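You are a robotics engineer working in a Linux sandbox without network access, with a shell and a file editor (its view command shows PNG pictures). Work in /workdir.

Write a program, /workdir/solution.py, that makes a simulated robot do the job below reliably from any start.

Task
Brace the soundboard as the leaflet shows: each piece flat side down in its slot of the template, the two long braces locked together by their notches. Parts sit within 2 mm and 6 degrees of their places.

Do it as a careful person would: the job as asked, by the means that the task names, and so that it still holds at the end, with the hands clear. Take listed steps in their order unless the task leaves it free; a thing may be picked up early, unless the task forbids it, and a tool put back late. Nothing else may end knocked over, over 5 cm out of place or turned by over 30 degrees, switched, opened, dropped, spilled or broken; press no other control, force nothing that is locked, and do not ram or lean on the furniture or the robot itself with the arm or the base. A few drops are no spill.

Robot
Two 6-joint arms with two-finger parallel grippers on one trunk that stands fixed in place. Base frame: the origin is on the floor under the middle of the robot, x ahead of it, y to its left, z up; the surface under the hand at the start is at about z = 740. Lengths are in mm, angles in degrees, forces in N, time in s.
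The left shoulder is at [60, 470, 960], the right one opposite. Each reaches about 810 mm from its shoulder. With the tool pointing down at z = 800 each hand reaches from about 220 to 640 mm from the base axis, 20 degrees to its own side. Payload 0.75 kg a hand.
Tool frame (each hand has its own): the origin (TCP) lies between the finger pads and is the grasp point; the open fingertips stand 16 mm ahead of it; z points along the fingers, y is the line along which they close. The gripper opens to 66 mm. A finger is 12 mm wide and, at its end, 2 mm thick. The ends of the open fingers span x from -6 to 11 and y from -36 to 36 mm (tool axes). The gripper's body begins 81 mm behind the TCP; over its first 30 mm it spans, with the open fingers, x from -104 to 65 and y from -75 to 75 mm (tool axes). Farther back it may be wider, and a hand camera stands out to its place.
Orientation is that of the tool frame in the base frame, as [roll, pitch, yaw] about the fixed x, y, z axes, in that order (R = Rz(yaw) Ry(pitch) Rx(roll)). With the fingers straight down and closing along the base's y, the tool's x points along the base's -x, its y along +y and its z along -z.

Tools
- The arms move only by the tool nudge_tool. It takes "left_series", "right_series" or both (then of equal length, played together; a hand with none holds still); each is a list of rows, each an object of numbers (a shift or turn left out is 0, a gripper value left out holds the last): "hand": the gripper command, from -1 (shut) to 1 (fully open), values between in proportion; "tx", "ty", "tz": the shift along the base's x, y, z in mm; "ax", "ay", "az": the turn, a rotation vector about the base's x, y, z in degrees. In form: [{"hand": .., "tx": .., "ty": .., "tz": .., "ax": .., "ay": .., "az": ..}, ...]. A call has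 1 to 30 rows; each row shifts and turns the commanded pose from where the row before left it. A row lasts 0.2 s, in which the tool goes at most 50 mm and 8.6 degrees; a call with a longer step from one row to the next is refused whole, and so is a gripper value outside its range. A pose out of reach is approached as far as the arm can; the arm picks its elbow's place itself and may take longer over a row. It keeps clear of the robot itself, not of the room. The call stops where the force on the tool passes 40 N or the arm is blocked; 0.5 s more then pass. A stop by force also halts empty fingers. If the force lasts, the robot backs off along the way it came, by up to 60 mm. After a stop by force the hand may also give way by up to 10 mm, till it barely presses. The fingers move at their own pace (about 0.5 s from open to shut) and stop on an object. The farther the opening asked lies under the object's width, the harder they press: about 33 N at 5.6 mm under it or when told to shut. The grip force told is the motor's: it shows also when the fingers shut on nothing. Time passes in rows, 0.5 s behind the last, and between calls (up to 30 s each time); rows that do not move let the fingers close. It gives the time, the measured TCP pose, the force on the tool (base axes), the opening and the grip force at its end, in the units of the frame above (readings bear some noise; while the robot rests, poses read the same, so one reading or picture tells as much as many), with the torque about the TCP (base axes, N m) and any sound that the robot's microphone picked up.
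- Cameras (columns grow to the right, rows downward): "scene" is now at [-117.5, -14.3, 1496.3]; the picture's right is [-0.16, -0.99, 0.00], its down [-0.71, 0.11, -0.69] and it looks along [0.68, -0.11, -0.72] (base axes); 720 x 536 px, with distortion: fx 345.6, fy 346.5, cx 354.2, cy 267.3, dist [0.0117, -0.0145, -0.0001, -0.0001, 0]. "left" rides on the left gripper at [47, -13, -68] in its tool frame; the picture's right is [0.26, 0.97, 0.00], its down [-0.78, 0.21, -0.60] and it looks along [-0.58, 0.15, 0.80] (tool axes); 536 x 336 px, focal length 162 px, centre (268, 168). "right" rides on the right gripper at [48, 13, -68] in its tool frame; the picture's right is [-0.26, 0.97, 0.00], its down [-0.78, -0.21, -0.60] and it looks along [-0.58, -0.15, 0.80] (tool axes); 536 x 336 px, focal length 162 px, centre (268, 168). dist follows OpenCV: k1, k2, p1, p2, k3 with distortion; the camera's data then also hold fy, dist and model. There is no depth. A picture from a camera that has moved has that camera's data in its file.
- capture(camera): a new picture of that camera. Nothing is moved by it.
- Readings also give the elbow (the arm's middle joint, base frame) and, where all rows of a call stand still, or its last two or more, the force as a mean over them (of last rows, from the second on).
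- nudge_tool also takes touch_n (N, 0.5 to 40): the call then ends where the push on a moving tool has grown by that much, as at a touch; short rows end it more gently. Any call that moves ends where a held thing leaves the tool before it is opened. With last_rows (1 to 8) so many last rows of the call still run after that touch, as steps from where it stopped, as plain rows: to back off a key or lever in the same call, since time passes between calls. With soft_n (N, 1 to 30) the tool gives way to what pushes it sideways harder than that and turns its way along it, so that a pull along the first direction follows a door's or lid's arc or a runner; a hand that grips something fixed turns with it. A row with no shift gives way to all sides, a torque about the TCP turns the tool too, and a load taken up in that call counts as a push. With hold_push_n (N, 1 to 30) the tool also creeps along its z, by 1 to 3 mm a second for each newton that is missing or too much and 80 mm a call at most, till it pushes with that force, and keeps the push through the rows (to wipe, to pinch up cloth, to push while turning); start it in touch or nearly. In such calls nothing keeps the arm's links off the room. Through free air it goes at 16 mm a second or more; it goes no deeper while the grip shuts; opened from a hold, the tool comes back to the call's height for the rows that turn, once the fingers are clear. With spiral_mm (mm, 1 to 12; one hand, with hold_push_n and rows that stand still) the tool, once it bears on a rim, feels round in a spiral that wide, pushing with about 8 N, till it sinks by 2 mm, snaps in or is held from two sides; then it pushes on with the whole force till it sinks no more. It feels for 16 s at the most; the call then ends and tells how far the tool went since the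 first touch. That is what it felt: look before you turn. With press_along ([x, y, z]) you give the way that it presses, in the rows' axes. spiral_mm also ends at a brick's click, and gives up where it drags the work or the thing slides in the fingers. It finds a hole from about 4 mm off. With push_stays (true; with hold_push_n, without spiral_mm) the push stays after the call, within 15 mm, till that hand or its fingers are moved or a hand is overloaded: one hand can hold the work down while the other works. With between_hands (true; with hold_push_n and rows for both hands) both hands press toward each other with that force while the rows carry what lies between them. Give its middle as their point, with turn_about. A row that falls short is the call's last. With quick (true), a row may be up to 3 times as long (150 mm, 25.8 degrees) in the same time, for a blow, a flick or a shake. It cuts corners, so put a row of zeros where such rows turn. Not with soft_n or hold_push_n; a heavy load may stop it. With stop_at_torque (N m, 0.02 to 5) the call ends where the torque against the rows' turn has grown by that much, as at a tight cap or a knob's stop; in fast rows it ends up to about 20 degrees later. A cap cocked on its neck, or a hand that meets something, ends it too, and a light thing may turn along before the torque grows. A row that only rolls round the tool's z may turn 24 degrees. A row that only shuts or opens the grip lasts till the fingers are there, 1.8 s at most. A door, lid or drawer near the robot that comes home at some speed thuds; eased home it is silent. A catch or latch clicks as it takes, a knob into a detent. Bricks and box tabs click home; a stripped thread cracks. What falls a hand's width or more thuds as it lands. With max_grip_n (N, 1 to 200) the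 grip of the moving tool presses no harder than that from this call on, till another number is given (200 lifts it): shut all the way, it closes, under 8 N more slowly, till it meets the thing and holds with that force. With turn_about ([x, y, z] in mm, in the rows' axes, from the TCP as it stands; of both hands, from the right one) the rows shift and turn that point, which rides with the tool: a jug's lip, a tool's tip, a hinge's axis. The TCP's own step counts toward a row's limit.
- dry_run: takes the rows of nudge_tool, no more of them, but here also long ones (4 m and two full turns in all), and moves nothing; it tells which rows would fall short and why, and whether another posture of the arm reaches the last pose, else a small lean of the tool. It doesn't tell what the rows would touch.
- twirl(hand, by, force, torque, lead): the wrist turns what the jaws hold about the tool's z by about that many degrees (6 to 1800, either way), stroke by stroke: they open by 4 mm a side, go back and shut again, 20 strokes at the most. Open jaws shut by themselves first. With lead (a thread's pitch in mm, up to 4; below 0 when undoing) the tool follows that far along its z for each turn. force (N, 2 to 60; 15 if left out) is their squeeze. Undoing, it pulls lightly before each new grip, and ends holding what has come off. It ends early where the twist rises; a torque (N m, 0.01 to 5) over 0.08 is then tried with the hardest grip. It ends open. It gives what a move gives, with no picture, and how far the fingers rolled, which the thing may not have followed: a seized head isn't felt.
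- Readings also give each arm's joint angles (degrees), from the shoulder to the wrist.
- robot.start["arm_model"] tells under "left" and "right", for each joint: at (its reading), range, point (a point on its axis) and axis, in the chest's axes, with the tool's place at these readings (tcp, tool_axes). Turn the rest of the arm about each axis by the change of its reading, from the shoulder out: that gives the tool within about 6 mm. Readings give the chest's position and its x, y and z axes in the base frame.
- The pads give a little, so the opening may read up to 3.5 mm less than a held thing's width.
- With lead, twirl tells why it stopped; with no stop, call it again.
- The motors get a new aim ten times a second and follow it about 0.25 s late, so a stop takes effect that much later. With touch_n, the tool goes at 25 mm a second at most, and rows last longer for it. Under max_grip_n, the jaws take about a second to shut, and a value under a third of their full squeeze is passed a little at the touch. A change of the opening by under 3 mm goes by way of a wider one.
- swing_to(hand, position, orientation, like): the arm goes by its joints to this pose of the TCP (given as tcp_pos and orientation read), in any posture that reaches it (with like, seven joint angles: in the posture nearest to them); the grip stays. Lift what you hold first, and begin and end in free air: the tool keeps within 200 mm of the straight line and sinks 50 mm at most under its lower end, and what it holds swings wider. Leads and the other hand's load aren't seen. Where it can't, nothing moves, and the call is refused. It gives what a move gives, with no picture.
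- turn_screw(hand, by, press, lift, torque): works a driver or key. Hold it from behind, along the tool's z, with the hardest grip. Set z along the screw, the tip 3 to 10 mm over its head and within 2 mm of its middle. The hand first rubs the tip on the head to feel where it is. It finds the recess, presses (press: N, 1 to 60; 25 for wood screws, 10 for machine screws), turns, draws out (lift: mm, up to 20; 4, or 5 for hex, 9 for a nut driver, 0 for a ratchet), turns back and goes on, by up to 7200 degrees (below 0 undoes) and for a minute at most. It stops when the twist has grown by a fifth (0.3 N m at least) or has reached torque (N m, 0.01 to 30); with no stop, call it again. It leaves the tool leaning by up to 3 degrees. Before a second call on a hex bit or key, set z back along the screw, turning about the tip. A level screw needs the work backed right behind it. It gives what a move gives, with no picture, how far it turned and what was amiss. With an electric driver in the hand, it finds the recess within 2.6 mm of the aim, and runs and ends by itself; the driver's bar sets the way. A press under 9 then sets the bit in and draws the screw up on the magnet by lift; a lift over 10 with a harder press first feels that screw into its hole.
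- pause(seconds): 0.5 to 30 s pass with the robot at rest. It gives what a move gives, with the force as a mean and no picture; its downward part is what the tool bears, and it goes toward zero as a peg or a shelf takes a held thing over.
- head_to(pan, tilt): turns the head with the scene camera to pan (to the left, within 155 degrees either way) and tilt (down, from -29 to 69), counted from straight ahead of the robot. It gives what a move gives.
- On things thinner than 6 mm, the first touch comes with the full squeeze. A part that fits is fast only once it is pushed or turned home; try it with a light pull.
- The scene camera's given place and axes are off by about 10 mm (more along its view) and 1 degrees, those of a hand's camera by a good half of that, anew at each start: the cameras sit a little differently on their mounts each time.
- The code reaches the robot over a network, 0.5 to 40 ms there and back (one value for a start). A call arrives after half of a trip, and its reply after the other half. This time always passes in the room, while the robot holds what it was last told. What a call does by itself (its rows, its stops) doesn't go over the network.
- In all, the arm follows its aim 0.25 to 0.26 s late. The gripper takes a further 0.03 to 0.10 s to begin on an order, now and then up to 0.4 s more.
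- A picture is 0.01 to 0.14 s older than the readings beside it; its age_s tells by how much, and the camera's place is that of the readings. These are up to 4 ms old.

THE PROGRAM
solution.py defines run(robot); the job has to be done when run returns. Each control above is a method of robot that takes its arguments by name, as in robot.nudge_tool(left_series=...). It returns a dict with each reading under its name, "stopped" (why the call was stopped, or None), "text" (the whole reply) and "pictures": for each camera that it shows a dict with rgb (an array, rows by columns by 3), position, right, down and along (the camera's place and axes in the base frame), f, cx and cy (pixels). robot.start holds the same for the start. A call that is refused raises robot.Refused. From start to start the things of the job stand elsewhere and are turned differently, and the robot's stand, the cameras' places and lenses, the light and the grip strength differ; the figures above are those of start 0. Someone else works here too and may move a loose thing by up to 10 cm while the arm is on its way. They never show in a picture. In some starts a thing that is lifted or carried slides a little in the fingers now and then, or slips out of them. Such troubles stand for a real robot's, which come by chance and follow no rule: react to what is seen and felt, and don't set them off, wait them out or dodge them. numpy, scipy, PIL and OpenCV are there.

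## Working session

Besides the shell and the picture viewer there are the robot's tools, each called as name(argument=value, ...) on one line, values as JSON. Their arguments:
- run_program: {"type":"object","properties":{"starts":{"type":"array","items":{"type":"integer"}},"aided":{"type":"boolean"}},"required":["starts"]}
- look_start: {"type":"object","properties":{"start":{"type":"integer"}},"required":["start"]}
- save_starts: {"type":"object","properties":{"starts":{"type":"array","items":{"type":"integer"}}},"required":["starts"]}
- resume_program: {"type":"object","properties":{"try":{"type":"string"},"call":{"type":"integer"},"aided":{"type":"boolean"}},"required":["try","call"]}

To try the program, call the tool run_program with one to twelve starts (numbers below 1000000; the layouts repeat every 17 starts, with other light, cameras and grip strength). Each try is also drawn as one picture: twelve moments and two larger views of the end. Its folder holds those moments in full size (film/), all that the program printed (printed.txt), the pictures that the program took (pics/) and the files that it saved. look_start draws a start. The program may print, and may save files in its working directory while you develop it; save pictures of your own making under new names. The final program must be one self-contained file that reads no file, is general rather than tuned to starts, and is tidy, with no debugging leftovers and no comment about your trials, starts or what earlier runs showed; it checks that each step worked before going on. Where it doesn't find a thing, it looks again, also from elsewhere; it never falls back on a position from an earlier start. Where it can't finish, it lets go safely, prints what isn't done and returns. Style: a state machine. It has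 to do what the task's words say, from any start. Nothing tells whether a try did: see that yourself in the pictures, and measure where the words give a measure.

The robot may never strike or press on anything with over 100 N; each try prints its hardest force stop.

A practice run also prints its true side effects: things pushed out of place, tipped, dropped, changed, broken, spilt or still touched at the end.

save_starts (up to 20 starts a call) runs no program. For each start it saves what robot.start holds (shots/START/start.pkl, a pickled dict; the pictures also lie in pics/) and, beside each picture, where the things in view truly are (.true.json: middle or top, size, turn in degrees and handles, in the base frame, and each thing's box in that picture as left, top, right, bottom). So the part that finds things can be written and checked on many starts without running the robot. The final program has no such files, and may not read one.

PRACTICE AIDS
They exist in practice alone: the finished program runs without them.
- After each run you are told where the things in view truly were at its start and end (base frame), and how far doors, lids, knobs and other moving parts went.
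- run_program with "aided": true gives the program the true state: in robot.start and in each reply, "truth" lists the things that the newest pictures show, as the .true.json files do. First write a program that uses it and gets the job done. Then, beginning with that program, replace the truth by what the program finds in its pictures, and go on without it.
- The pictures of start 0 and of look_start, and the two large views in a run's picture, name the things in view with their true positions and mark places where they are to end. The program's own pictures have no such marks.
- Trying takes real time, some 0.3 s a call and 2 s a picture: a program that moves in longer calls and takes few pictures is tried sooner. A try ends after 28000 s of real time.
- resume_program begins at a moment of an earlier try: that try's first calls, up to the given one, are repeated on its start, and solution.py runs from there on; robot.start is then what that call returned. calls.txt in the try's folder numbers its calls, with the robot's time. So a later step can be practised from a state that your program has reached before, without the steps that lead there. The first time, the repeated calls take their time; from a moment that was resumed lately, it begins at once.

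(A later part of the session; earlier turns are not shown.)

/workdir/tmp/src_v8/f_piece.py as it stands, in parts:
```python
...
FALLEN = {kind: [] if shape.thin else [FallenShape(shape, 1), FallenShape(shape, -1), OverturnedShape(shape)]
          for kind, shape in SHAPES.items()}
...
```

run_program(starts=[204,205,206,207,208,210,212,213,215,216,218,220])

```text
start 204: the program ran to its end; ended at 1478 s after 673 calls; force stops 0; side effects: none; picture: runs/028_start204/film.png
truly, at the start (base frame, mm): notched long brace middle [539.0, 185.0, 748.0], turned -7.0 degrees; lapped long brace middle [576.0, 250.0, 748.0], turned 177.0 degrees; thick cross bar middle [444.0, -362.0, 748.0], turned -4.0 degrees; long tone bar middle [509.0, 359.0, 746.0], turned -13.0 degrees; short tone bar middle [390.0, 303.0, 746.0], turned 2.0 degrees; finger brace middle [667.0, -399.0, 745.0], turned 130.0 degrees; finger brace middle [588.0, -372.0, 745.0], turned -75.0 degrees; finger brace middle [525.0, -488.0, 745.0], turned -170.0 degrees; finger brace middle [630.0, -508.0, 745.0], turned 44.0 degrees; bridge plate middle [452.0, -444.0, 748.0], turned -99.0 degrees; flat neck brace middle [381.0, -496.0, 757.0], turned -16.0 degrees; silver pickup middle [378.0, 718.0, 751.0], turned -90.0 degrees; wide pickup ring middle [490.0, 718.0, 743.0], turned -90.0 degrees; slim white pickup middle [378.0, 790.0, 751.0], turned -90.0 degrees; slim pickup ring middle [490.0, 790.0, 743.0], turned -90.0 degrees; ribbed rest middle [390.0, -466.0, 747.0], turned -106.0 degrees
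truly, at the end (base frame, mm): notched long brace middle [482.0, -97.0, 763.0], turned -45.0 degrees; lapped long brace middle [519.0, -97.0, 763.0], turned -135.0 degrees; thick cross bar middle [501.0, -243.0, 763.0], turned 0.0 degrees; long tone bar middle [488.0, 19.0, 761.0], turned -16.0 degrees; short tone bar middle [518.0, 62.0, 761.0], turned -16.0 degrees; finger brace middle [560.0, -104.0, 760.0], turned 135.0 degrees; finger brace middle [441.0, -103.0, 760.0], turned -135.0 degrees; finger brace middle [553.0, -207.0, 760.0], turned -90.0 degrees; finger brace middle [447.0, -207.0, 760.0], turned 90.0 degrees; bridge plate middle [500.0, -40.0, 757.0], turned 180.0 degrees; flat neck brace middle [500.0, -272.0, 758.0], turned 0.0 degrees; ribbed rest middle [390.0, -466.0, 747.0], turned -106.0 degrees; silver pickup middle [378.0, 718.0, 751.0], turned -90.0 degrees; wide pickup ring middle [490.0, 718.0, 743.0], turned -90.0 degrees
All pieces are in their slots.
cpu 112 wall 1207

start 205: the program ran to its end; ended at 2161 s after 886 calls; force stops 0; side effects: none; picture: runs/028_start205/film.png
truly, at the start (base frame, mm): notched long brace middle [426.0, 123.0, 748.0], turned 3.0 degrees; lapped long brace middle [513.0, 163.0, 748.0], turned 3.0 degrees; thick cross bar middle [390.0, -621.0, 748.0], turned 141.0 degrees; long tone bar middle [534.0, 330.0, 746.0], turned 49.0 degrees; short tone bar middle [346.0, 337.0, 746.0], turned -63.0 degrees; finger brace middle [529.0, -513.0, 745.0], turned -72.0 degrees; finger brace middle [592.0, -438.0, 745.0], turned 4.0 degrees; finger brace middle [749.0, -422.0, 745.0], turned -34.0 degrees; finger brace middle [611.0, -544.0, 745.0], turned 158.0 degrees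; bridge plate middle [322.0, -411.0, 756.0], turned -23.0 degrees; flat neck brace middle [329.0, -482.0, 757.0], turned 2.0 degrees; ribbed rest middle [328.0, -451.0, 747.0], turned -88.0 degrees
truly, at the end (base frame, mm): notched long brace middle [432.0, -147.0, 763.0], turned -45.0 degrees; lapped long brace middle [469.0, -147.0, 763.0], turned -135.0 degrees; thick cross bar middle [260.0, -48.0, 748.0], turned 90.0 degrees; long tone bar middle [438.0, -31.0, 761.0], turned -16.0 degrees; short tone bar middle [468.0, 12.0, 761.0], turned 164.0 degrees; finger brace middle [391.0, -153.0, 760.0], turned 45.0 degrees; finger brace middle [503.0, -258.0, 760.0], turned 90.0 degrees; finger brace middle [397.0, -257.0, 760.0], turned 90.0 degrees; finger brace middle [509.0, -155.0, 760.0], turned 135.0 degrees; bridge plate middle [450.0, -91.0, 757.0], turned 0.0 degrees; flat neck brace middle [450.0, -323.0, 758.0], turned 0.0 degrees; ribbed rest middle [328.0, -451.0, 747.0], turned -88.0 degrees; silver pickup middle [328.0, 668.0, 751.0], turned -90.0 degrees; wide pickup ring middle [440.0, 668.0, 743.0], turned -90.0 degrees; slim white pickup middle [328.0, 740.0, 751.0], turned -90.0 degrees; slim pickup ring middle [440.0, 740.0, 743.0], turned -90.0 degrees
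Not done: thick cross bar
cpu 148 wall 1582

start 206: the program ran to its end; ended at 1410 s after 629 calls; force stops 0; side effects: sb finger1 is still touched; picture: runs/028_start206/film.png
truly, at the start (base frame, mm): notched long brace middle [490.0, 172.0, 748.0], turned 2.0 degrees; lapped long brace middle [486.0, 221.0, 748.0], turned 5.0 degrees; thick cross bar middle [420.0, -615.0, 748.0], turned 164.0 degrees; long tone bar middle [495.0, 273.0, 746.0], turned 2.0 degrees; short tone bar middle [419.0, 396.0, 746.0], turned 91.0 degrees; finger brace middle [509.0, -369.0, 745.0], turned -10.0 degrees; finger brace middle [519.0, -423.0, 745.0], turned -106.0 degrees; finger brace middle [771.0, -408.0, 745.0], turned -67.0 degrees; finger brace middle [629.0, -470.0, 745.0], turned 146.0 degrees; bridge plate middle [438.0, -409.0, 748.0], turned -81.0 degrees; flat neck brace middle [412.0, -504.0, 757.0], turned 24.0 degrees; silver pickup middle [378.0, 718.0, 751.0], turned -90.0 degrees; wide pickup ring middle [490.0, 718.0, 743.0], turned -90.0 degrees; ribbed rest middle [399.0, -476.0, 747.0], turned -66.0 degrees; slim white pickup middle [378.0, 790.0, 751.0], turned -90.0 degrees; slim pickup ring middle [490.0, 790.0, 743.0], turned -90.0 degrees
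truly, at the end (base frame, mm): notched long brace middle [482.0, -98.0, 763.0], turned -45.0 degrees; lapped long brace middle [519.0, -97.0, 763.0], turned -135.0 degrees; thick cross bar middle [420.0, -615.0, 748.0], turned 164.0 degrees; long tone bar middle [488.0, 19.0, 761.0], turned -16.0 degrees; short tone bar middle [518.0, 62.0, 761.0], turned -16.0 degrees; finger brace middle [441.0, -104.0, 760.0], turned 45.0 degrees; finger brace middle [329.0, -61.0, 803.0], turned 118.0 degrees; finger brace middle [771.0, -408.0, 745.0], turned -67.0 degrees; finger brace middle [560.0, -104.0, 760.0], turned 135.0 degrees; bridge plate middle [501.0, -40.0, 757.0], turned 180.0 degrees; flat neck brace middle [412.0, -504.0, 757.0], turned 24.0 degrees; ribbed rest middle [399.0, -476.0, 747.0], turned -66.0 degrees
Not done: far upper finger brace, near upper finger brace, flat neck brace, thick cross bar
cpu 88 wall 1139

start 207: the program ran to its end; ended at 1497 s after 707 calls; force stops 0; side effects: none; picture: runs/028_start207/film.png
truly, at the start (base frame, mm): notched long brace middle [508.0, 189.0, 748.0], turned 4.0 degrees; lapped long brace middle [499.0, 228.0, 748.0], turned 178.0 degrees; thick cross bar middle [467.0, -369.0, 748.0], turned 9.0 degrees; long tone bar middle [536.0, 292.0, 746.0], turned 2.0 degrees; short tone bar middle [392.0, 405.0, 746.0], turned 147.0 degrees; finger brace middle [709.0, -324.0, 745.0], turned 76.0 degrees; finger brace middle [651.0, -389.0, 745.0], turned 147.0 degrees; finger brace middle [653.0, -480.0, 745.0], turned -135.0 degrees; finger brace middle [604.0, -556.0, 745.0], turned 166.0 degrees; bridge plate middle [560.0, -474.0, 742.0], turned 179.0 degrees; flat neck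 brace middle [396.0, -493.0, 757.0], turned 11.0 degrees; ribbed rest middle [391.0, -463.0, 747.0], turned -79.0 degrees
truly, at the end (base frame, mm): notched long brace middle [482.0, -97.0, 763.0], turned -45.0 degrees; lapped long brace middle [519.0, -97.0, 763.0], turned -135.0 degrees; thick cross bar middle [499.0, -243.0, 763.0], turned 0.0 degrees; long tone bar middle [488.0, 18.0, 761.0], turned -16.0 degrees; short tone bar middle [518.0, 62.0, 761.0], turned 164.0 degrees; finger brace middle [447.0, -207.0, 760.0], turned 90.0 degrees; finger brace middle [560.0, -104.0, 760.0], turned 135.0 degrees; finger brace middle [553.0, -207.0, 760.0], turned -90.0 degrees; finger brace middle [442.0, -104.0, 760.0], turned 45.0 degrees; bridge plate middle [500.0, -40.0, 757.0], turned 179.0 degrees; flat neck brace middle [500.0, -272.0, 758.0], turned 0.0 degrees; ribbed rest middle [391.0, -463.0, 747.0], turned -79.0 degrees; silver pickup middle [378.0, 718.0, 751.0], turned -90.0 degrees
All pieces are in their slots.
cpu 87 wall 1194

start 208: the program ran to its end; ended at 1569 s after 689 calls; force stops 0; side effects: none; picture: runs/028_start208/film.png
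truly, at the start (base frame, mm): notched long brace middle [504.0, 181.0, 748.0], turned -5.0 degrees; lapped long brace middle [514.0, 234.0, 748.0], turned 1.0 degrees; thick cross bar middle [449.0, -372.0, 748.0], turned 6.0 degrees; long tone bar middle [628.0, 369.0, 746.0], turned 136.0 degrees; short tone bar middle [391.0, 385.0, 746.0], turned -146.0 degrees; finger brace middle [692.0, -364.0, 745.0], turned -109.0 degrees; finger brace middle [610.0, -357.0, 745.0], turned 12.0 degrees; finger brace middle [575.0, -411.0, 745.0], turned 140.0 degrees; finger brace middle [657.0, -503.0, 745.0], turned 92.0 degrees; bridge plate middle [568.0, -465.0, 742.0], turned -23.0 degrees; flat neck brace middle [388.0, -491.0, 757.0], turned -7.0 degrees; ribbed rest middle [391.0, -460.0, 747.0], turned -97.0 degrees; leaflet middle [822.0, -185.0, 873.0], turned -88.0 degrees
truly, at the end (base frame, mm): notched long brace middle [482.0, -97.0, 763.0], turned -45.0 degrees; lapped long brace middle [519.0, -97.0, 763.0], turned -135.0 degrees; thick cross bar middle [501.0, -243.0, 763.0], turned 0.0 degrees; long tone bar middle [488.0, 18.0, 761.0], turned 164.0 degrees; short tone bar middle [518.0, 62.0, 761.0], turned 164.0 degrees; finger brace middle [447.0, -207.0, 760.0], turned -90.0 degrees; finger brace middle [441.0, -104.0, 760.0], turned 45.0 degrees; finger brace middle [560.0, -104.0, 760.0], turned 135.0 degrees; finger brace middle [553.0, -207.0, 760.0], turned -90.0 degrees; bridge plate middle [500.0, -40.0, 757.0], turned 0.0 degrees; flat neck brace middle [500.0, -272.0, 758.0], turned 0.0 degrees; ribbed rest middle [391.0, -460.0, 747.0], turned -97.0 degrees; silver pickup middle [378.0, 718.0, 751.0], turned -90.0 degrees; wide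 pickup ring middle [490.0, 718.0, 743.0], turned -90.0 degrees
All pieces are in their slots.
cpu 169 wall 1290

start 210: the program ran to its end; ended at 1615 s after 760 calls; force stops 0; side effects: none; picture: runs/028_start210/film.png
truly, at the start (base frame, mm): notched long brace middle [523.0, 285.0, 748.0], turned 1.0 degrees; lapped long brace middle [524.0, 330.0, 748.0], turned 0.0 degrees; thick cross bar middle [382.0, -467.0, 748.0], turned 87.0 degrees; long tone bar middle [520.0, 372.0, 746.0], turned 1.0 degrees; short tone bar middle [542.0, 450.0, 746.0], turned -51.0 degrees; finger brace middle [689.0, -294.0, 745.0], turned 125.0 degrees; finger brace middle [569.0, -278.0, 745.0], turned -14.0 degrees; finger brace middle [624.0, -366.0, 745.0], turned 164.0 degrees; finger brace middle [628.0, -489.0, 745.0], turned 74.0 degrees; bridge plate middle [537.0, -356.0, 752.0], turned 36.0 degrees; flat neck brace middle [492.0, -434.0, 757.0], turned 9.0 degrees; ribbed rest middle [487.0, -404.0, 747.0], turned -81.0 degrees
truly, at the end (base frame, mm): notched long brace middle [532.0, 3.0, 763.0], turned -45.0 degrees; lapped long brace middle [569.0, 3.0, 763.0], turned -135.0 degrees; thick cross bar middle [551.0, -144.0, 763.0], turned 180.0 degrees; long tone bar middle [538.0, 119.0, 761.0], turned -16.0 degrees; short tone bar middle [568.0, 162.0, 761.0], turned -16.0 degrees; finger brace middle [497.0, -107.0, 760.0], turned -90.0 degrees; finger brace middle [609.0, -5.0, 760.0], turned 135.0 degrees; finger brace middle [491.0, -5.0, 760.0], turned -135.0 degrees; finger brace middle [603.0, -108.0, 760.0], turned 90.0 degrees; bridge plate middle [550.0, 60.0, 757.0], turned 0.0 degrees; flat neck brace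 middle [550.0, -172.0, 758.0], turned 0.0 degrees; ribbed rest middle [487.0, -404.0, 747.0], turned -81.0 degrees
All pieces are in their slots.
cpu 73 wall 1233

start 212: the program ran to its end; ended at 1562 s after 736 calls; force stops 0; side effects: none; picture: runs/028_start212/film.png
truly, at the start (base frame, mm): notched long brace middle [619.0, 263.0, 748.0], turned 173.0 degrees; lapped long brace middle [588.0, 314.0, 748.0], turned -2.0 degrees; thick cross bar middle [511.0, -251.0, 748.0], turned 2.0 degrees; long tone bar middle [470.0, 473.0, 746.0], turned -1.0 degrees; short tone bar middle [672.0, 417.0, 746.0], turned -142.0 degrees; finger brace middle [687.0, -253.0, 745.0], turned 26.0 degrees; finger brace middle [611.0, -297.0, 745.0], turned 2.0 degrees; finger brace middle [759.0, -315.0, 745.0], turned 32.0 degrees; finger brace middle [566.0, -482.0, 745.0], turned 136.0 degrees; bridge plate middle [608.0, -382.0, 742.0], turned 105.0 degrees; flat neck brace middle [457.0, -377.0, 757.0], turned 4.0 degrees; ribbed rest middle [455.0, -346.0, 747.0], turned -86.0 degrees
truly, at the end (base frame, mm): notched long brace middle [532.0, 3.0, 763.0], turned -45.0 degrees; lapped long brace middle [569.0, 3.0, 763.0], turned -135.0 degrees; thick cross bar middle [551.0, -144.0, 763.0], turned 0.0 degrees; long tone bar middle [538.0, 118.0, 761.0], turned -16.0 degrees; short tone bar middle [568.0, 162.0, 761.0], turned 164.0 degrees; finger brace middle [603.0, -107.0, 760.0], turned 90.0 degrees; finger brace middle [492.0, -4.0, 760.0], turned 45.0 degrees; finger brace middle [497.0, -107.0, 760.0], turned 90.0 degrees; finger brace middle [609.0, -4.0, 760.0], turned -45.0 degrees; bridge plate middle [550.0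, 60.0, 757.0], turned 0.0 degrees; flat neck brace middle [550.0, -172.0, 758.0], turned 0.0 degrees; ribbed rest middle [455.0, -346.0, 747.0], turned -86.0 degrees
All pieces are in their slots.
cpu 77 wall 1257

start 213: the program ran to its end; ended at 1515 s after 707 calls; force stops 0; side effects: none; picture: runs/028_start213/film.png
truly, at the start (base frame, mm): notched long brace middle [493.0, 232.0, 748.0], turned -3.0 degrees; lapped long brace middle [486.0, 271.0, 748.0], turned 0.0 degrees; thick cross bar middle [399.0, -320.0, 748.0], turned -9.0 degrees; long tone bar middle [420.0, 317.0, 746.0], turned 167.0 degrees; short tone bar middle [625.0, 397.0, 746.0], turned 39.0 degrees; finger brace middle [629.0, -320.0, 745.0], turned -132.0 degrees; finger brace middle [576.0, -367.0, 745.0], turned 41.0 degrees; finger brace middle [514.0, -444.0, 745.0], turned -11.0 degrees; finger brace middle [653.0, -403.0, 745.0], turned -37.0 degrees; bridge plate middle [449.0, -366.0, 754.0], turned -128.0 degrees; flat neck brace middle [381.0, -436.0, 757.0], turned -9.0 degrees; ribbed rest middle [386.0, -405.0, 747.0], turned -99.0 degrees
truly, at the end (base frame, mm): notched long brace middle [482.0, -47.0, 763.0], turned -45.0 degrees; lapped long brace middle [519.0, -47.0, 763.0], turned -135.0 degrees; thick cross bar middle [501.0, -193.0, 763.0], turned 180.0 degrees; long tone bar middle [488.0, 69.0, 761.0], turned 164.0 degrees; short tone bar middle [518.0, 111.0, 761.0], turned -16.0 degrees; finger brace middle [447.0, -157.0, 760.0], turned -90.0 degrees; finger brace middle [553.0, -157.0, 760.0], turned 90.0 degrees; finger brace middle [442.0, -54.0, 760.0], turned 45.0 degrees; finger brace middle [560.0, -54.0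, 760.0], turned -45.0 degrees; bridge plate middle [500.0, 10.0, 757.0], turned 180.0 degrees; flat neck brace middle [500.0, -222.0, 758.0], turned 0.0 degrees; ribbed rest middle [386.0, -405.0, 747.0], turned -99.0 degrees; silver pickup middle [378.0, 768.0, 751.0], turned -90.0 degrees
All pieces are in their slots.
cpu 135 wall 1241

start 215: the program ran to its end; ended at 3298 s after 819 calls; force stops 0; side effects: sb cross b on the floor; picture: runs/028_start215/film.png
truly, at the start (base frame, mm): notched long brace middle [530.0, 184.0, 748.0], turned -3.0 degrees; lapped long brace middle [546.0, 223.0, 748.0], turned 3.0 degrees; thick cross bar middle [517.0, -380.0, 748.0], turned 6.0 degrees; long tone bar middle [556.0, 261.0, 746.0], turned 1.0 degrees; short tone bar middle [541.0, 383.0, 746.0], turned 45.0 degrees; finger brace middle [686.0, -389.0, 745.0], turned -2.0 degrees; finger brace middle [628.0, -426.0, 745.0], turned 169.0 degrees; finger brace middle [735.0, -463.0, 745.0], turned 45.0 degrees; finger brace middle [653.0, -581.0, 745.0], turned 12.0 degrees; bridge plate middle [551.0, -452.0, 748.0], turned -89.0 degrees; flat neck brace middle [477.0, -519.0, 757.0], turned -8.0 degrees; ribbed rest middle [481.0, -488.0, 747.0], turned -98.0 degrees
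truly, at the end (base frame, mm): notched long brace middle [532.0, -97.0, 763.0], turned -45.0 degrees; thick cross bar middle [582.0, -356.0, 748.0], turned 6.0 degrees; long tone bar middle [556.0, 261.0, 746.0], turned 1.0 degrees; short tone bar middle [541.0, 383.0, 746.0], turned 45.0 degrees; finger brace middle [686.0, -389.0, 745.0], turned -2.0 degrees; finger brace middle [628.0, -426.0, 745.0], turned 169.0 degrees; finger brace middle [735.0, -463.0, 745.0], turned 45.0 degrees; finger brace middle [653.0, -581.0, 745.0], turned 12.0 degrees; bridge plate middle [550.0, -40.0, 757.0], turned 180.0 degrees; flat neck brace middle [477.0, -519.0, 757.0], turned -8.0 degrees; ribbed rest middle [481.0, -488.0, 747.0], turned -98.0 degrees; silver pickup middle [428.0, 718.0, 751.0], turned -90.0 degrees
Not done: lapped long brace, long tone bar, short tone bar, far lower finger brace, near lower finger brace, far upper finger brace, near upper finger brace, flat neck brace, thick cross bar
cpu 1471 wall 3254

start 216: the program ran to its end; ended at 2129 s after 978 calls; force stops 0; side effects: none; picture: runs/028_start216/film.png
truly, at the start (base frame, mm): notched long brace middle [504.0, 269.0, 748.0], turned -1.0 degrees; lapped long brace middle [507.0, 320.0, 748.0], turned -3.0 degrees; thick cross bar middle [380.0, -392.0, 748.0], turned -90.0 degrees; long tone bar middle [650.0, 541.0, 746.0], turned 8.0 degrees; short tone bar middle [533.0, 444.0, 746.0], turned 53.0 degrees; finger brace middle [722.0, -285.0, 745.0], turned 121.0 degrees; finger brace middle [664.0, -326.0, 745.0], turned 78.0 degrees; finger brace middle [742.0, -443.0, 745.0], turned -156.0 degrees; finger brace middle [541.0, -459.0, 745.0], turned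 30.0 degrees; bridge plate middle [543.0, -315.0, 752.0], turned 41.0 degrees; flat neck brace middle [494.0, -378.0, 757.0], turned 2.0 degrees; ribbed rest middle [493.0, -347.0, 747.0], turned -88.0 degrees
truly, at the end (base frame, mm): notched long brace middle [532.0, 2.0, 763.0], turned -45.0 degrees; lapped long brace middle [569.0, 3.0, 763.0], turned -135.0 degrees; thick cross bar middle [551.0, -143.0, 763.0], turned 0.0 degrees; long tone bar middle [538.0, 118.0, 761.0], turned -16.0 degrees; short tone bar middle [568.0, 162.0, 761.0], turned 164.0 degrees; finger brace middle [497.0, -107.0, 760.0], turned -90.0 degrees; finger brace middle [492.0, -4.0, 760.0], turned 45.0 degrees; finger brace middle [603.0, -108.0, 760.0], turned -90.0 degrees; finger brace middle [609.0, -5.0, 760.0], turned 135.0 degrees; bridge plate middle [550.0, 60.0, 757.0], turned 180.0 degrees; flat neck brace middle [550.0, -172.0, 758.0], turned 0.0 degrees; ribbed rest middle [493.0, -347.0, 747.0], turned -88.0 degrees
All pieces are in their slots.
cpu 101 wall 1537

start 218: the program ran to its end; ended at 2817 s after 1439 calls; force stops 0; side effects: none; picture: runs/028_start218/film.png
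truly, at the start (base frame, mm): notched long brace middle [549.0, 243.0, 748.0], turned 4.0 degrees; lapped long brace middle [549.0, 280.0, 748.0], turned -1.0 degrees; thick cross bar middle [469.0, -321.0, 748.0], turned 1.0 degrees; long tone bar middle [538.0, 336.0, 746.0], turned 2.0 degrees; short tone bar middle [548.0, 454.0, 746.0], turned 38.0 degrees; finger brace middle [699.0, -312.0, 745.0], turned 45.0 degrees; finger brace middle [617.0, -340.0, 745.0], turned -8.0 degrees; finger brace middle [677.0, -377.0, 745.0], turned -163.0 degrees; finger brace middle [584.0, -380.0, 745.0], turned 31.0 degrees; bridge plate middle [518.0, -369.0, 753.0], turned 93.0 degrees; flat neck brace middle [471.0, -438.0, 757.0], turned 1.0 degrees; ribbed rest middle [471.0, -407.0, 747.0], turned -89.0 degrees
truly, at the end (base frame, mm): notched long brace middle [532.0, -47.0, 763.0], turned -45.0 degrees; lapped long brace middle [569.0, -46.0, 763.0], turned -135.0 degrees; thick cross bar middle [549.0, -193.0, 763.0], turned 0.0 degrees; long tone bar middle [538.0, 69.0, 761.0], turned -16.0 degrees; short tone bar middle [568.0, 112.0, 761.0], turned -16.0 degrees; finger brace middle [497.0, -158.0, 760.0], turned 90.0 degrees; finger brace middle [609.0, -53.0, 760.0], turned 135.0 degrees; finger brace middle [603.0, -157.0, 760.0], turned -90.0 degrees; finger brace middle [491.0, -54.0, 760.0], turned 45.0 degrees; bridge plate middle [550.0, 10.0, 757.0], turned -180.0 degrees; flat neck brace middle [550.0, -222.0, 758.0], turned 0.0 degrees; ribbed rest middle [471.0, -407.0, 747.0], turned -89.0 degrees
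All pieces are in their slots.
cpu 167 wall 2090

start 220: the program ran to its end; ended at 1605 s after 717 calls; force stops 0; side effects: none; picture: runs/028_start220/film.png
truly, at the start (base frame, mm): notched long brace middle [491.0, 186.0, 748.0], turned 0.0 degrees; lapped long brace middle [517.0, 233.0, 748.0], turned 3.0 degrees; thick cross bar middle [407.0, -367.0, 748.0], turned 0.0 degrees; long tone bar middle [466.0, 380.0, 746.0], turned 165.0 degrees; short tone bar middle [581.0, 281.0, 746.0], turned 3.0 degrees; finger brace middle [558.0, -375.0, 745.0], turned 171.0 degrees; finger brace middle [625.0, -417.0, 745.0], turned 14.0 degrees; finger brace middle [628.0, -488.0, 745.0], turned -107.0 degrees; bridge plate middle [453.0, -415.0, 756.0], turned 137.0 degrees; flat neck brace middle [425.0, -485.0, 757.0], turned 0.0 degrees; silver pickup middle [378.0, 718.0, 751.0], turned -90.0 degrees; wide pickup ring middle [490.0, 718.0, 743.0], turned -90.0 degrees; slim white pickup middle [378.0, 790.0, 751.0], turned -90.0 degrees; slim pickup ring middle [490.0, 790.0, 743.0], turned -90.0 degrees; black pickup middle [378.0, 862.0, 751.0], turned -90.0 degrees; ribbed rest middle [425.0, -454.0, 747.0], turned -90.0 degrees
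truly, at the end (base frame, mm): notched long brace middle [482.0, -96.0, 763.0], turned -45.0 degrees; lapped long brace middle [519.0, -97.0, 763.0], turned -135.0 degrees; thick cross bar middle [499.0, -243.0, 763.0], turned 180.0 degrees; long tone bar middle [488.0, 19.0, 761.0], turned 164.0 degrees; short tone bar middle [518.0, 62.0, 761.0], turned -16.0 degrees; finger brace middle [441.0, -103.0, 760.0], turned -135.0 degrees; finger brace middle [560.0, -104.0, 760.0], turned -45.0 degrees; finger brace middle [553.0, -207.0, 760.0], turned 90.0 degrees; finger brace middle [447.0, -207.0, 760.0], turned -90.0 degrees; bridge plate middle [500.0, -40.0, 757.0], turned 180.0 degrees; flat neck brace middle [500.0, -272.0, 758.0], turned 0.0 degrees; ribbed rest middle [425.0, -454.0, 747.0], turned -90.0 degrees; silver pickup middle [378.0, 718.0, 751.0], turned -90.0 degrees
All pieces are in their slots.
cpu 103 wall 1269
```

```bash
cd /workdir; cp -r src tmp/src_v9
cat > tmp/sb.sh <<'E'
for r in /workdir/runs/$1*; do echo "== $(basename $r)"; grep -E "^(TAKE|Setback|STOP|PRESS|SOUND|NOTE [dh])" $r/log.txt | awk '/^TAKE/{t=$0; sub(/ t [0-9.]+ cpu.*/,"",t); sub(/ askew \[0. 0. 0.\]/,"",t); sub(/ h [0-9.]+ open [0-9]+/,"",t); gsub(/\.[0-9]/,"",t); gsub(/ +/," ",t); p=0; if(t~/FALLEN|STOP/ && t!~/lapped|plate/){print substr(t,6,170); p=1}; next} /forced drop/{next} {if(!p){print substr(t,6,170); p=1} print "      " substr($0,1,90)}' | uniq -c | sed -E 's/^ +1 //; s/ along / a/; s/ heading / h/; s/ pitch / p/; s/Setback: //; s/ finger brace//; s/ +/ /g'; done
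E
for s in 205 206 215; do bash tmp/sb.sh 028_start$s; done
```

```text
== 028_start205
flat neck brace [ 338 -478 753] yaw 3 tilt 0 right a-10 h0 p0 -> flat neck brace lean 0 call 462
 NOTE drop flat neck brace roll 0 [ 364. -463. 783.] call 474
thick cross bar [ 400. -617 740. ] yaw 142 tilt 0 right a0 h180 p0 -> thick cross bar lean 0 call 524
 NOTE drop thick cross bar roll 45 [ 454. -520. 784.] call 533
thick cross bar FALLEN [ 457 -510 743] yaw -15 tilt 6 right a36 h0 p0 askew [ 3. -0. -0.] -> OTHER_HAND [450. 0. 860.] lean 0 call 546
 NOTE handed over left -12 0 10 STOP call 568
 the thick cross bar isn't where it should be
 21 swing_to was refused: it found no way there; nothing moved
== 028_start206
short tone bar [421 384 739] yaw 90 tilt 1 left a0 h180 p20 -> short tone bar lean 0 call 243
 NOTE drop short tone bar roll -35 [520. 183. 792.] call 254
short tone bar FALLEN [510 174 738] yaw 152 tilt 1 left a0 h180 p10 -> STOP [313. 72. 740.] lean 45 call 266
 2 swing_to was refused: it found no way there; nothing moved
short tone bar FALLEN [306 134 741] yaw -71 tilt 1 left a-24 h180 p-12 -> OTHER_HAND [400. 0. 860.] lean 0 call 306
 NOTE handed over right 24 180 10 STOP call 330
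finger brace [ 518 -438 739] yaw 73 tilt 0 right a0 h0 p10 -> far upper lean 0 call 483
 NOTE drop far upper roll 0 [ 557. -223. 795.] call 492
finger brace FALLEN top side [ 551 -223 757] yaw 89 tilt 31 right a-4 h0 p20 askew [14. -0. -5.] -> STOP [313. -8. 740.] lean 0 call 506
 no hand can bring the to its slot
finger brace FALLEN [312 -6 738] yaw 90 tilt 1 right a-4 h0 p10 askew [-1. -0. 0.] -> STOP [312. -88. 740.] lean 0 call 551
finger brace FALLEN [311 -85 738] yaw 90 tilt 0 left a0 h270 p41 -> STOP [322. -8. 740.] lean 76 call 582
 STOP 597 swing_to stopped (left hand): the arm was blocked (hand on the robot's body); the
 the left arm stopped (left hand): the arm was blocked (hand on the robot's body);
 STOP 600 swing_to stopped (left hand): the arm was blocked (hand on the robot's body); the
 the left arm stopped (left hand): the arm was blocked (hand on the robot's body);
 STOP 603 swing_to stopped (left hand): the arm was blocked (hand on the robot's body); the
 the left arm stopped (left hand): the arm was blocked (hand on the robot's body);
 STOP 606 swing_to stopped (left hand): the arm was blocked (hand on the robot's body); the
 the left arm stopped (left hand): the arm was blocked (hand on the robot's body);
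 STOP 609 swing_to stopped (left hand): the arm was blocked (hand on the robot's body); the
 the left arm stopped (left hand): the arm was blocked (hand on the robot's body);
 swing_to was refused: it found no way there; nothing moved
 17 the left arm finds no way
== 028_start215
lapped long brace [555 228 741] yaw 3 tilt 0 left a-20 h0 p10 -> STOP [370. 8. 740.] lean 0 call 132
 NOTE drop lapped long brace roll 0 [388. 18. 791.] call 145
 SOUND 146 ['heard: thud']
 4 the lapped long brace isn't to be found
```

```bash
cd /workdir; wc -l src/*.py; cat src/g_arm.py
```

```text
   109 src/a_geo.py
    46 src/b_kin.py
   141 src/c_view.py
   208 src/d_template.py
    99 src/e_solid.py
   285 src/f_piece.py
   295 src/g_arm.py
   159 src/h_bench.py
   191 src/i_rig.py
   292 src/j_plan.py
   422 src/k_skill.py
   245 src/l_job.py
  2492 total
# ----------------------------------------------------------------------------
# An arm. Its readings are off by a shift of its base, a turn of each joint and
# a slip of the camera's mount; these are learnt from views of the template.
# ----------------------------------------------------------------------------

ERROR_SIZE = np.r_[10, 10, 4, [3] * 6, [4] * 3, [0.6] * 3]
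MODEL_SPREAD = spread_of(0.6, 0.6, 0.6, 0.17, 0.17, 0.17)
# A joint gives to a torque (N m a degree), and its friction (degrees) grows with the weight on it
STIFFNESS = np.array([1.4, 3.5, 3.5, 0.8, 1.2, 0.2])
FRICTION = np.array([0.28, 0.15, 0.28, 0.12, 0.13, 0.3])
ROW_SHIFT, ROW_TURN, MOST_ROWS = 45.0, 8.0, 30
SLIDING_FORCES = (1.5, 2.5, 3.5, 4.5, 6, 7.5, 9, 11)
FULLY_OPEN = 66.0
GENTLY, FIRMLY = 14, 200
DOWN, NO_FORCE = np.array([0, 0, -1.0]), np.zeros(3)


class Trouble(Exception):
    """A step didn't work."""


class Arm:
    def __init__(self, rig, side):
        self.rig, self.side = rig, side
        self.error, self.doubt = np.zeros(15), np.diag(ERROR_SIZE ** 2)
        self.sightings, self.fingertips = [], None
        self.correction = np.eye(4)
        self.load = self.hold = self.span = None
        self.trims, self.ways = np.zeros((2, 6)), np.zeros(6)
        self.pushing, self.contact = None, FINGERTIP
        self.command = self.read_pose

    def reading(self, name):
        return self.rig.reading[f"{self.side}_{name}"]

    @property
    def opening(self):
        return self.reading("opening")

    @property
    def read_pose(self):
        rotation = Rotation.from_euler("xyz", self.reading("orientation"), degrees=True).as_matrix()
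        return frame(rotation, self.reading("tcp_pos"))

    @property
    def q(self):
        rounded, exact = np.delete(self.reading("joint angles"), 2), joints_for(self.side, self.read_pose)
        return exact if exact is not None and abs(exact - rounded).max() < 1 else rounded

    def tool_at(self, q, error=None):
        error = self.error if error is None else error
        return shift(*error[:3]) @ forward(self.side, q + error[3:9])

    def mount(self, error=None):
        return MOUNT[self.side] @ twist((self.error if error is None else error)[9:])

    def camera_at(self, q, error=None):
        return self.tool_at(q, error) @ self.mount(error)

    @property
    def pose(self):
        """Where the tool truly is."""
        return self.correction @ self.tool_at(self.q)

    def solve(self, pose):
        """The readings with which the tool truly stands at this pose, and the room that this leaves the joints."""
        q = joints_for(self.side, shift(*-self.error[:3]) @ inverse(self.correction) @ pose)
        if q is None:
            return None, -np.inf
        q = q - self.error[3:9]
        return q, min(2 * (JOINT_MAX[1] - q[1]), 0.5 * (JOINT_MAX[5] - 8 - abs(q[5])), 100 - abs(q[0]),
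                      0.5 * (q[2] - 26), 160 - q[2], 75 - abs(q[3]), q[4] - 10, 122 - q[4])

    def joints(self, pose, margin=0.0):
        q, room = self.solve(pose)
        return q if room > margin else None

    def lifted(self, q, height):
        """The readings with the tool that much higher; a stretched arm draws in for it."""
        pose = forward(self.side, q)
        wrist = pose[:3, 3] - HAND * pose[:3, 2] - shoulder(self.side)
        reach = max(norm(wrist), 585.0)
        inward = min(1.0, np.sqrt(max(reach ** 2 - (wrist[2] + height) ** 2, 0)) / norm(wrist[:2])) - 1
        return joints_for(self.side, shift(*inward * wrist[:2], height) @ pose)

    def camera_spread(self):
        q = self.q
        camera = self.camera_at(q)
        slope = jacobian(lambda error: offset(camera, self.camera_at(q, error)), self.error)[1]
        return 2 * (slope @ self.doubt @ slope.T + MODEL_SPREAD)

    def learn(self, view):
        """Take a view that the template has located into the model of the arm's errors."""
        if (np.sqrt(np.diag(view.spread)) < [0.7, 0.7, 0.7, 0.2, 0.2, 0.2]).all():
            weights = np.linalg.cholesky(np.linalg.inv(view.spread + MODEL_SPREAD)).T
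            apart = [sighting for sighting in self.sightings if abs(sighting[0] - view.q).max() > 4]
            self.sightings = apart + [(view.q, view.pose, weights)]
            self.refit()

    def refit(self):
        def misses(error):
            parts = [weights @ offset(seen, self.camera_at(q, error)) for q, seen, weights in self.sightings]
            if self.fingertips:
                view, points, pixels, normals = self.fingertips
                parts.append(((view.project(points, self.mount(error)) - pixels) * normals).sum(1) / 0.6)
            return np.concatenate(parts)

        prior = np.diag(ERROR_SIZE ** -2.0)
        for rounds in range(3 if len(self.sightings) < 8 else 1):
            value, slope = jacobian(misses, self.error)
            weight = 1 / (1 + (value / 3) ** 2) if rounds or len(self.sightings) >= 8 else np.ones(len(value))
            self.doubt = np.linalg.inv((slope.T * weight) @ slope + prior)
            self.error = self.error - self.doubt @ (slope.T @ (weight * value) + prior @ self.error)

    def find_fingertips(self, views):
        """Learn the camera's mount from the fingertips, which stand still while the background changes."""
        view = copy.copy(views[0])
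        view.rgb = np.percentile([each.rgb for each in views], 80, axis=0).astype(np.float32)
        for reach in (8, 5, 3, 2):
            view.pose = self.mount()
            edges = fingertip_edges(view, self.opening, reach)
            if edges:
                self.fingertips = (view, *edges)
                self.refit()

    def adopt(self, view):
        """Trust this view of the arm's own camera over the model, while the arm stays near."""
        self.correction = view.pose @ inverse(self.camera_at(view.q))

    def parts(self):
        pose = self.pose
        return ([apply(pose, part) for part in finger_parts(self.opening) + body_parts(self.side)]
                + [part + self.error[:3] for part in arm_parts(self.side, self.q + self.error[3:9])])

    def grips(self):
        return abs(self.opening - self.span + 1.2) < 2.8 and self.reading("grasp_force") > 5

    def points(self):
        """Points all over the hand and its load, in the tool's frame."""
        points = hand_points(self.side, self.opening)
        return np.vstack([points, apply(self.hold, self.load.shape.bulk)]) if self.load else points

    def solid(self, stations=()):
        """Points to keep away from: all over the arm and the hand, also at the poses that it is about to take."""
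        limbs = [filled(part, (12, 4, 4)) for part in self.parts()[-2:]]
        return cKDTree(np.vstack([apply(pose, self.points()) for pose in (self.pose, *stations)] + limbs))

    # Moving

    def lead(self, q, ways):
        """How far the joints' aims must lie from these readings, to reach them going these ways."""
        top, elbow, wrist, tool = (link[:3, 3] for link in links(self.side, q))
        out, weight = turn("z", SIDE[self.side] * q[0])[:3, 0], 0.8 * wrist + 0.2 * tool
        sag = np.array([0, (weight - top) @ out / 392, (weight - elbow) @ out / 520, 0, (tool - wrist) @ out / 700, 0])
        return ways * (FRICTION + 0.55 * abs(sag)) - sag + (self.trims * [ways < 0, ways > 0]).sum(0)

    def loaded(self, q, force):
        """How far the joints' aims must lead for the point of contact to push with this force."""
        slope = jacobian(lambda angles: apply(forward(self.side, angles), self.contact), q)[1]
        return slope.T @ force / 1000 / DEG / STIFFNESS

    def aimed(self, aim):
        return forward(self.side, np.clip(aim, JOINT_MIN + [0, 0, 10, 0, 0, 0.5], JOINT_MAX - 0.2))

    def swing(self, q):
        """Go by the joints to these readings; this also fixes the commanded pose anew."""
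        self.ways, self.pushing = np.sign(q - self.q) * (abs(q - self.q) > 0.03), None
        aim = q + self.lead(q, self.ways)
        command = self.aimed(aim)
        stopped = self.rig.call("swing_to", hand=self.side, position=command[:3, 3].tolist(),
                                orientation=Rotation.from_matrix(command[:3, :3]).as_euler("xyz", True).tolist(),
                                like=np.insert(aim, 2, 0).tolist())
        self.command = self.read_pose if stopped else command
        if stopped:
            raise Trouble(f"the {self.side} arm {stopped}")

    def nudge(self, rows, **options):
        stopped = self.rig.call("nudge_tool", **{f"{self.side}_series": rows}, **options)
        if stopped:
            self.swing(self.q)
            raise Trouble(f"the {self.side} arm {stopped}")

    def play(self, commands):
        """Command these poses row by row."""
        rows, last = [], self.command
        for command in commands:
            step = difference(last, command)
            count = int(np.ceil(max(norm(step[:3]) / ROW_SHIFT, norm(step[3:]) / ROW_TURN, 1)))
            rows += [dict(zip(("tx", "ty", "tz", "ax", "ay", "az"), map(float, step / count)))] * count
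            last = command
        for done in range(0, len(rows), MOST_ROWS):
            self.nudge(rows[done:done + MOST_ROWS])
        self.command = last

    def follow(self, path, forces=None):
        """Go on from the first of these readings; with forces, the shoulder bears down unless the path clearly rises."""
        commands = []
        for i in range(1, len(path)):
            ahead = path[min(i + 2, len(path) - 1)] - path[max(i - 2, 0)]
            self.ways = np.where(abs(ahead) > 0.03, np.sign(ahead), self.ways)
            if forces and ahead[1] > -0.6:
                self.ways[1] = 1
            push = self.loaded(path[i], forces[i]) if forces else 0
            commands.append(self.aimed(path[i] + self.lead(path[i], self.ways) + push))
        self.play(commands + commands[-1:])

    def move(self, path):
        self.ways, self.pushing, self.contact = np.zeros(6), None, FINGERTIP
        self.follow([self.q, *path])
        if abs(path[-1] - self.q).max() > 2:
            self.swing(path[-1])

    def line(self, pose, pace):
        """Joint readings along the straight way to a pose, pace mm to a row."""
        start = self.pose
        step = difference(start, pose)
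        count = int(np.ceil(max(norm(step[:3]), 3 * norm(step[3:])) / pace)) + 1
        path = [self.joints(moved(start, step * part), -6) for part in eased(count)]
        if any(q is None for q in path):
            raise Trouble(f"the {self.side} arm can't reach there")
        return path

    def glide(self, pose, pace=8.0, within=None, tries=5):
        """Go straight to a pose; with within, correct till the fingertips are that near."""
        path = self.line(pose, pace)
        self.move(path)
        for _ in range(tries if within else 0):
            miss = difference(self.pose @ shift(*FINGERTIP), pose @ shift(*FINGERTIP))
            if norm(miss[:3]) < within and norm(miss[3:]) < 0.5 * within:
                break
            self.swing(path[-1])
            self.trims = np.clip(self.trims + 0.3 * (path[-1] - self.q) * [self.ways < 0, self.ways > 0], -0.25, 0.25)

    def rise(self, height):
        self.move([self.lifted(self.q, height * part) for part in eased(int(height / 3.5) + 1)])

    def press(self, stations):
        """Go through stations of (pose, force, rows) in touch with the work, pushing with those forces."""
        pose, force = self.pushing or (self.pose, NO_FORCE)
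        path, forces = [self.joints(pose, -20)], [force]
        self.ways = self.ways * bool(self.pushing)
        for next_pose, next_force, rows in stations:
            for part in np.arange(1, rows + 1) / rows:
                path.append(self.joints(moved(pose, part * difference(pose, next_pose)), -6))
                forces.append(force + part * (next_force - force))
            pose, force = next_pose, np.asarray(next_force, float)
        if any(q is None for q in path):
            raise Trouble(f"the {self.side} arm can't reach there")
        self.follow(path, forces)
        self.pushing = pose, force

    def slid(self, tool, step):
        """The pose with the fingertips a step aside. The wrist, which has the least friction, takes them in or out."""
        wrist = apply(tool, (0, 0, -HAND))
        out, lever = unit((wrist - shoulder(self.side)) * [1, 1, 0]), apply(tool, FINGERTIP) - wrist
        outward = (step @ out) * out
        rise = -(outward @ lever) / lever[2]
        swivel = twist(np.r_[wrist, np.cross(lever, outward - rise * DOWN) / (lever @ lever) / DEG]) @ shift(*-wrist)
        return shift(*step - outward + max(rise, 0) * DOWN) @ swivel @ tool

    def slide(self, tool, step, way, force, done=lambda: False):
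        """Push on one way, harder and harder, till the point of contact is a step from its place at a pose or meets a
        wall about there. Gives the force that keeps it there."""
        for more in SLIDING_FORCES:
            self.press([(self.slid(tool, step), force + more * way, 3 if more > 2 else 5)])
            if (step - self.astray(tool)) @ way < 0.2 * more - 0.3 or done():
                break
        debug("slid %.1f" % more, self.rig, self, getattr(self, "goal", tool) if self.load else tool)
        return force + np.clip(more - 3.5, 0, 4) * way

    def ease(self, force=DOWN):
        """Stop pushing, but for a light force; friction keeps the joints where they are."""
        self.ways, self.pushing = np.zeros(6), None
        self.follow([self.q] * 2, [force] * 2)

    def astray(self, tool):
        """How far the point of contact is from its place at this pose."""
        return apply(self.pose, self.contact) - apply(tool, self.contact)

    def set_fingers(self, opening, force=FIRMLY):
        self.nudge([{"hand": float(np.clip(2 * opening / FULLY_OPEN - 1, -1, 1))}, {"tx": 0}, {"tx": 0}], max_grip_n=force)


def eased(count):
    """The shares of a way after each of so many rows, slow at both ends."""
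    time = np.arange(1, count + 1) / count
    return time - 0.8 * np.sin(2 * np.pi * time) / (2 * np.pi)


def tool_pose(tip, heading, pitch=0.0, lean=0.0):
    """The tool with its fingertips at tip. Its camera looks toward heading, where pitch turns the fingers too;
    lean turns them to the left of that."""
    return flat_pose(*tip, heading) @ turn("x", lean) @ turn("y", -pitch) @ POINTING_DOWN @ shift(*-FINGERTIP)
```

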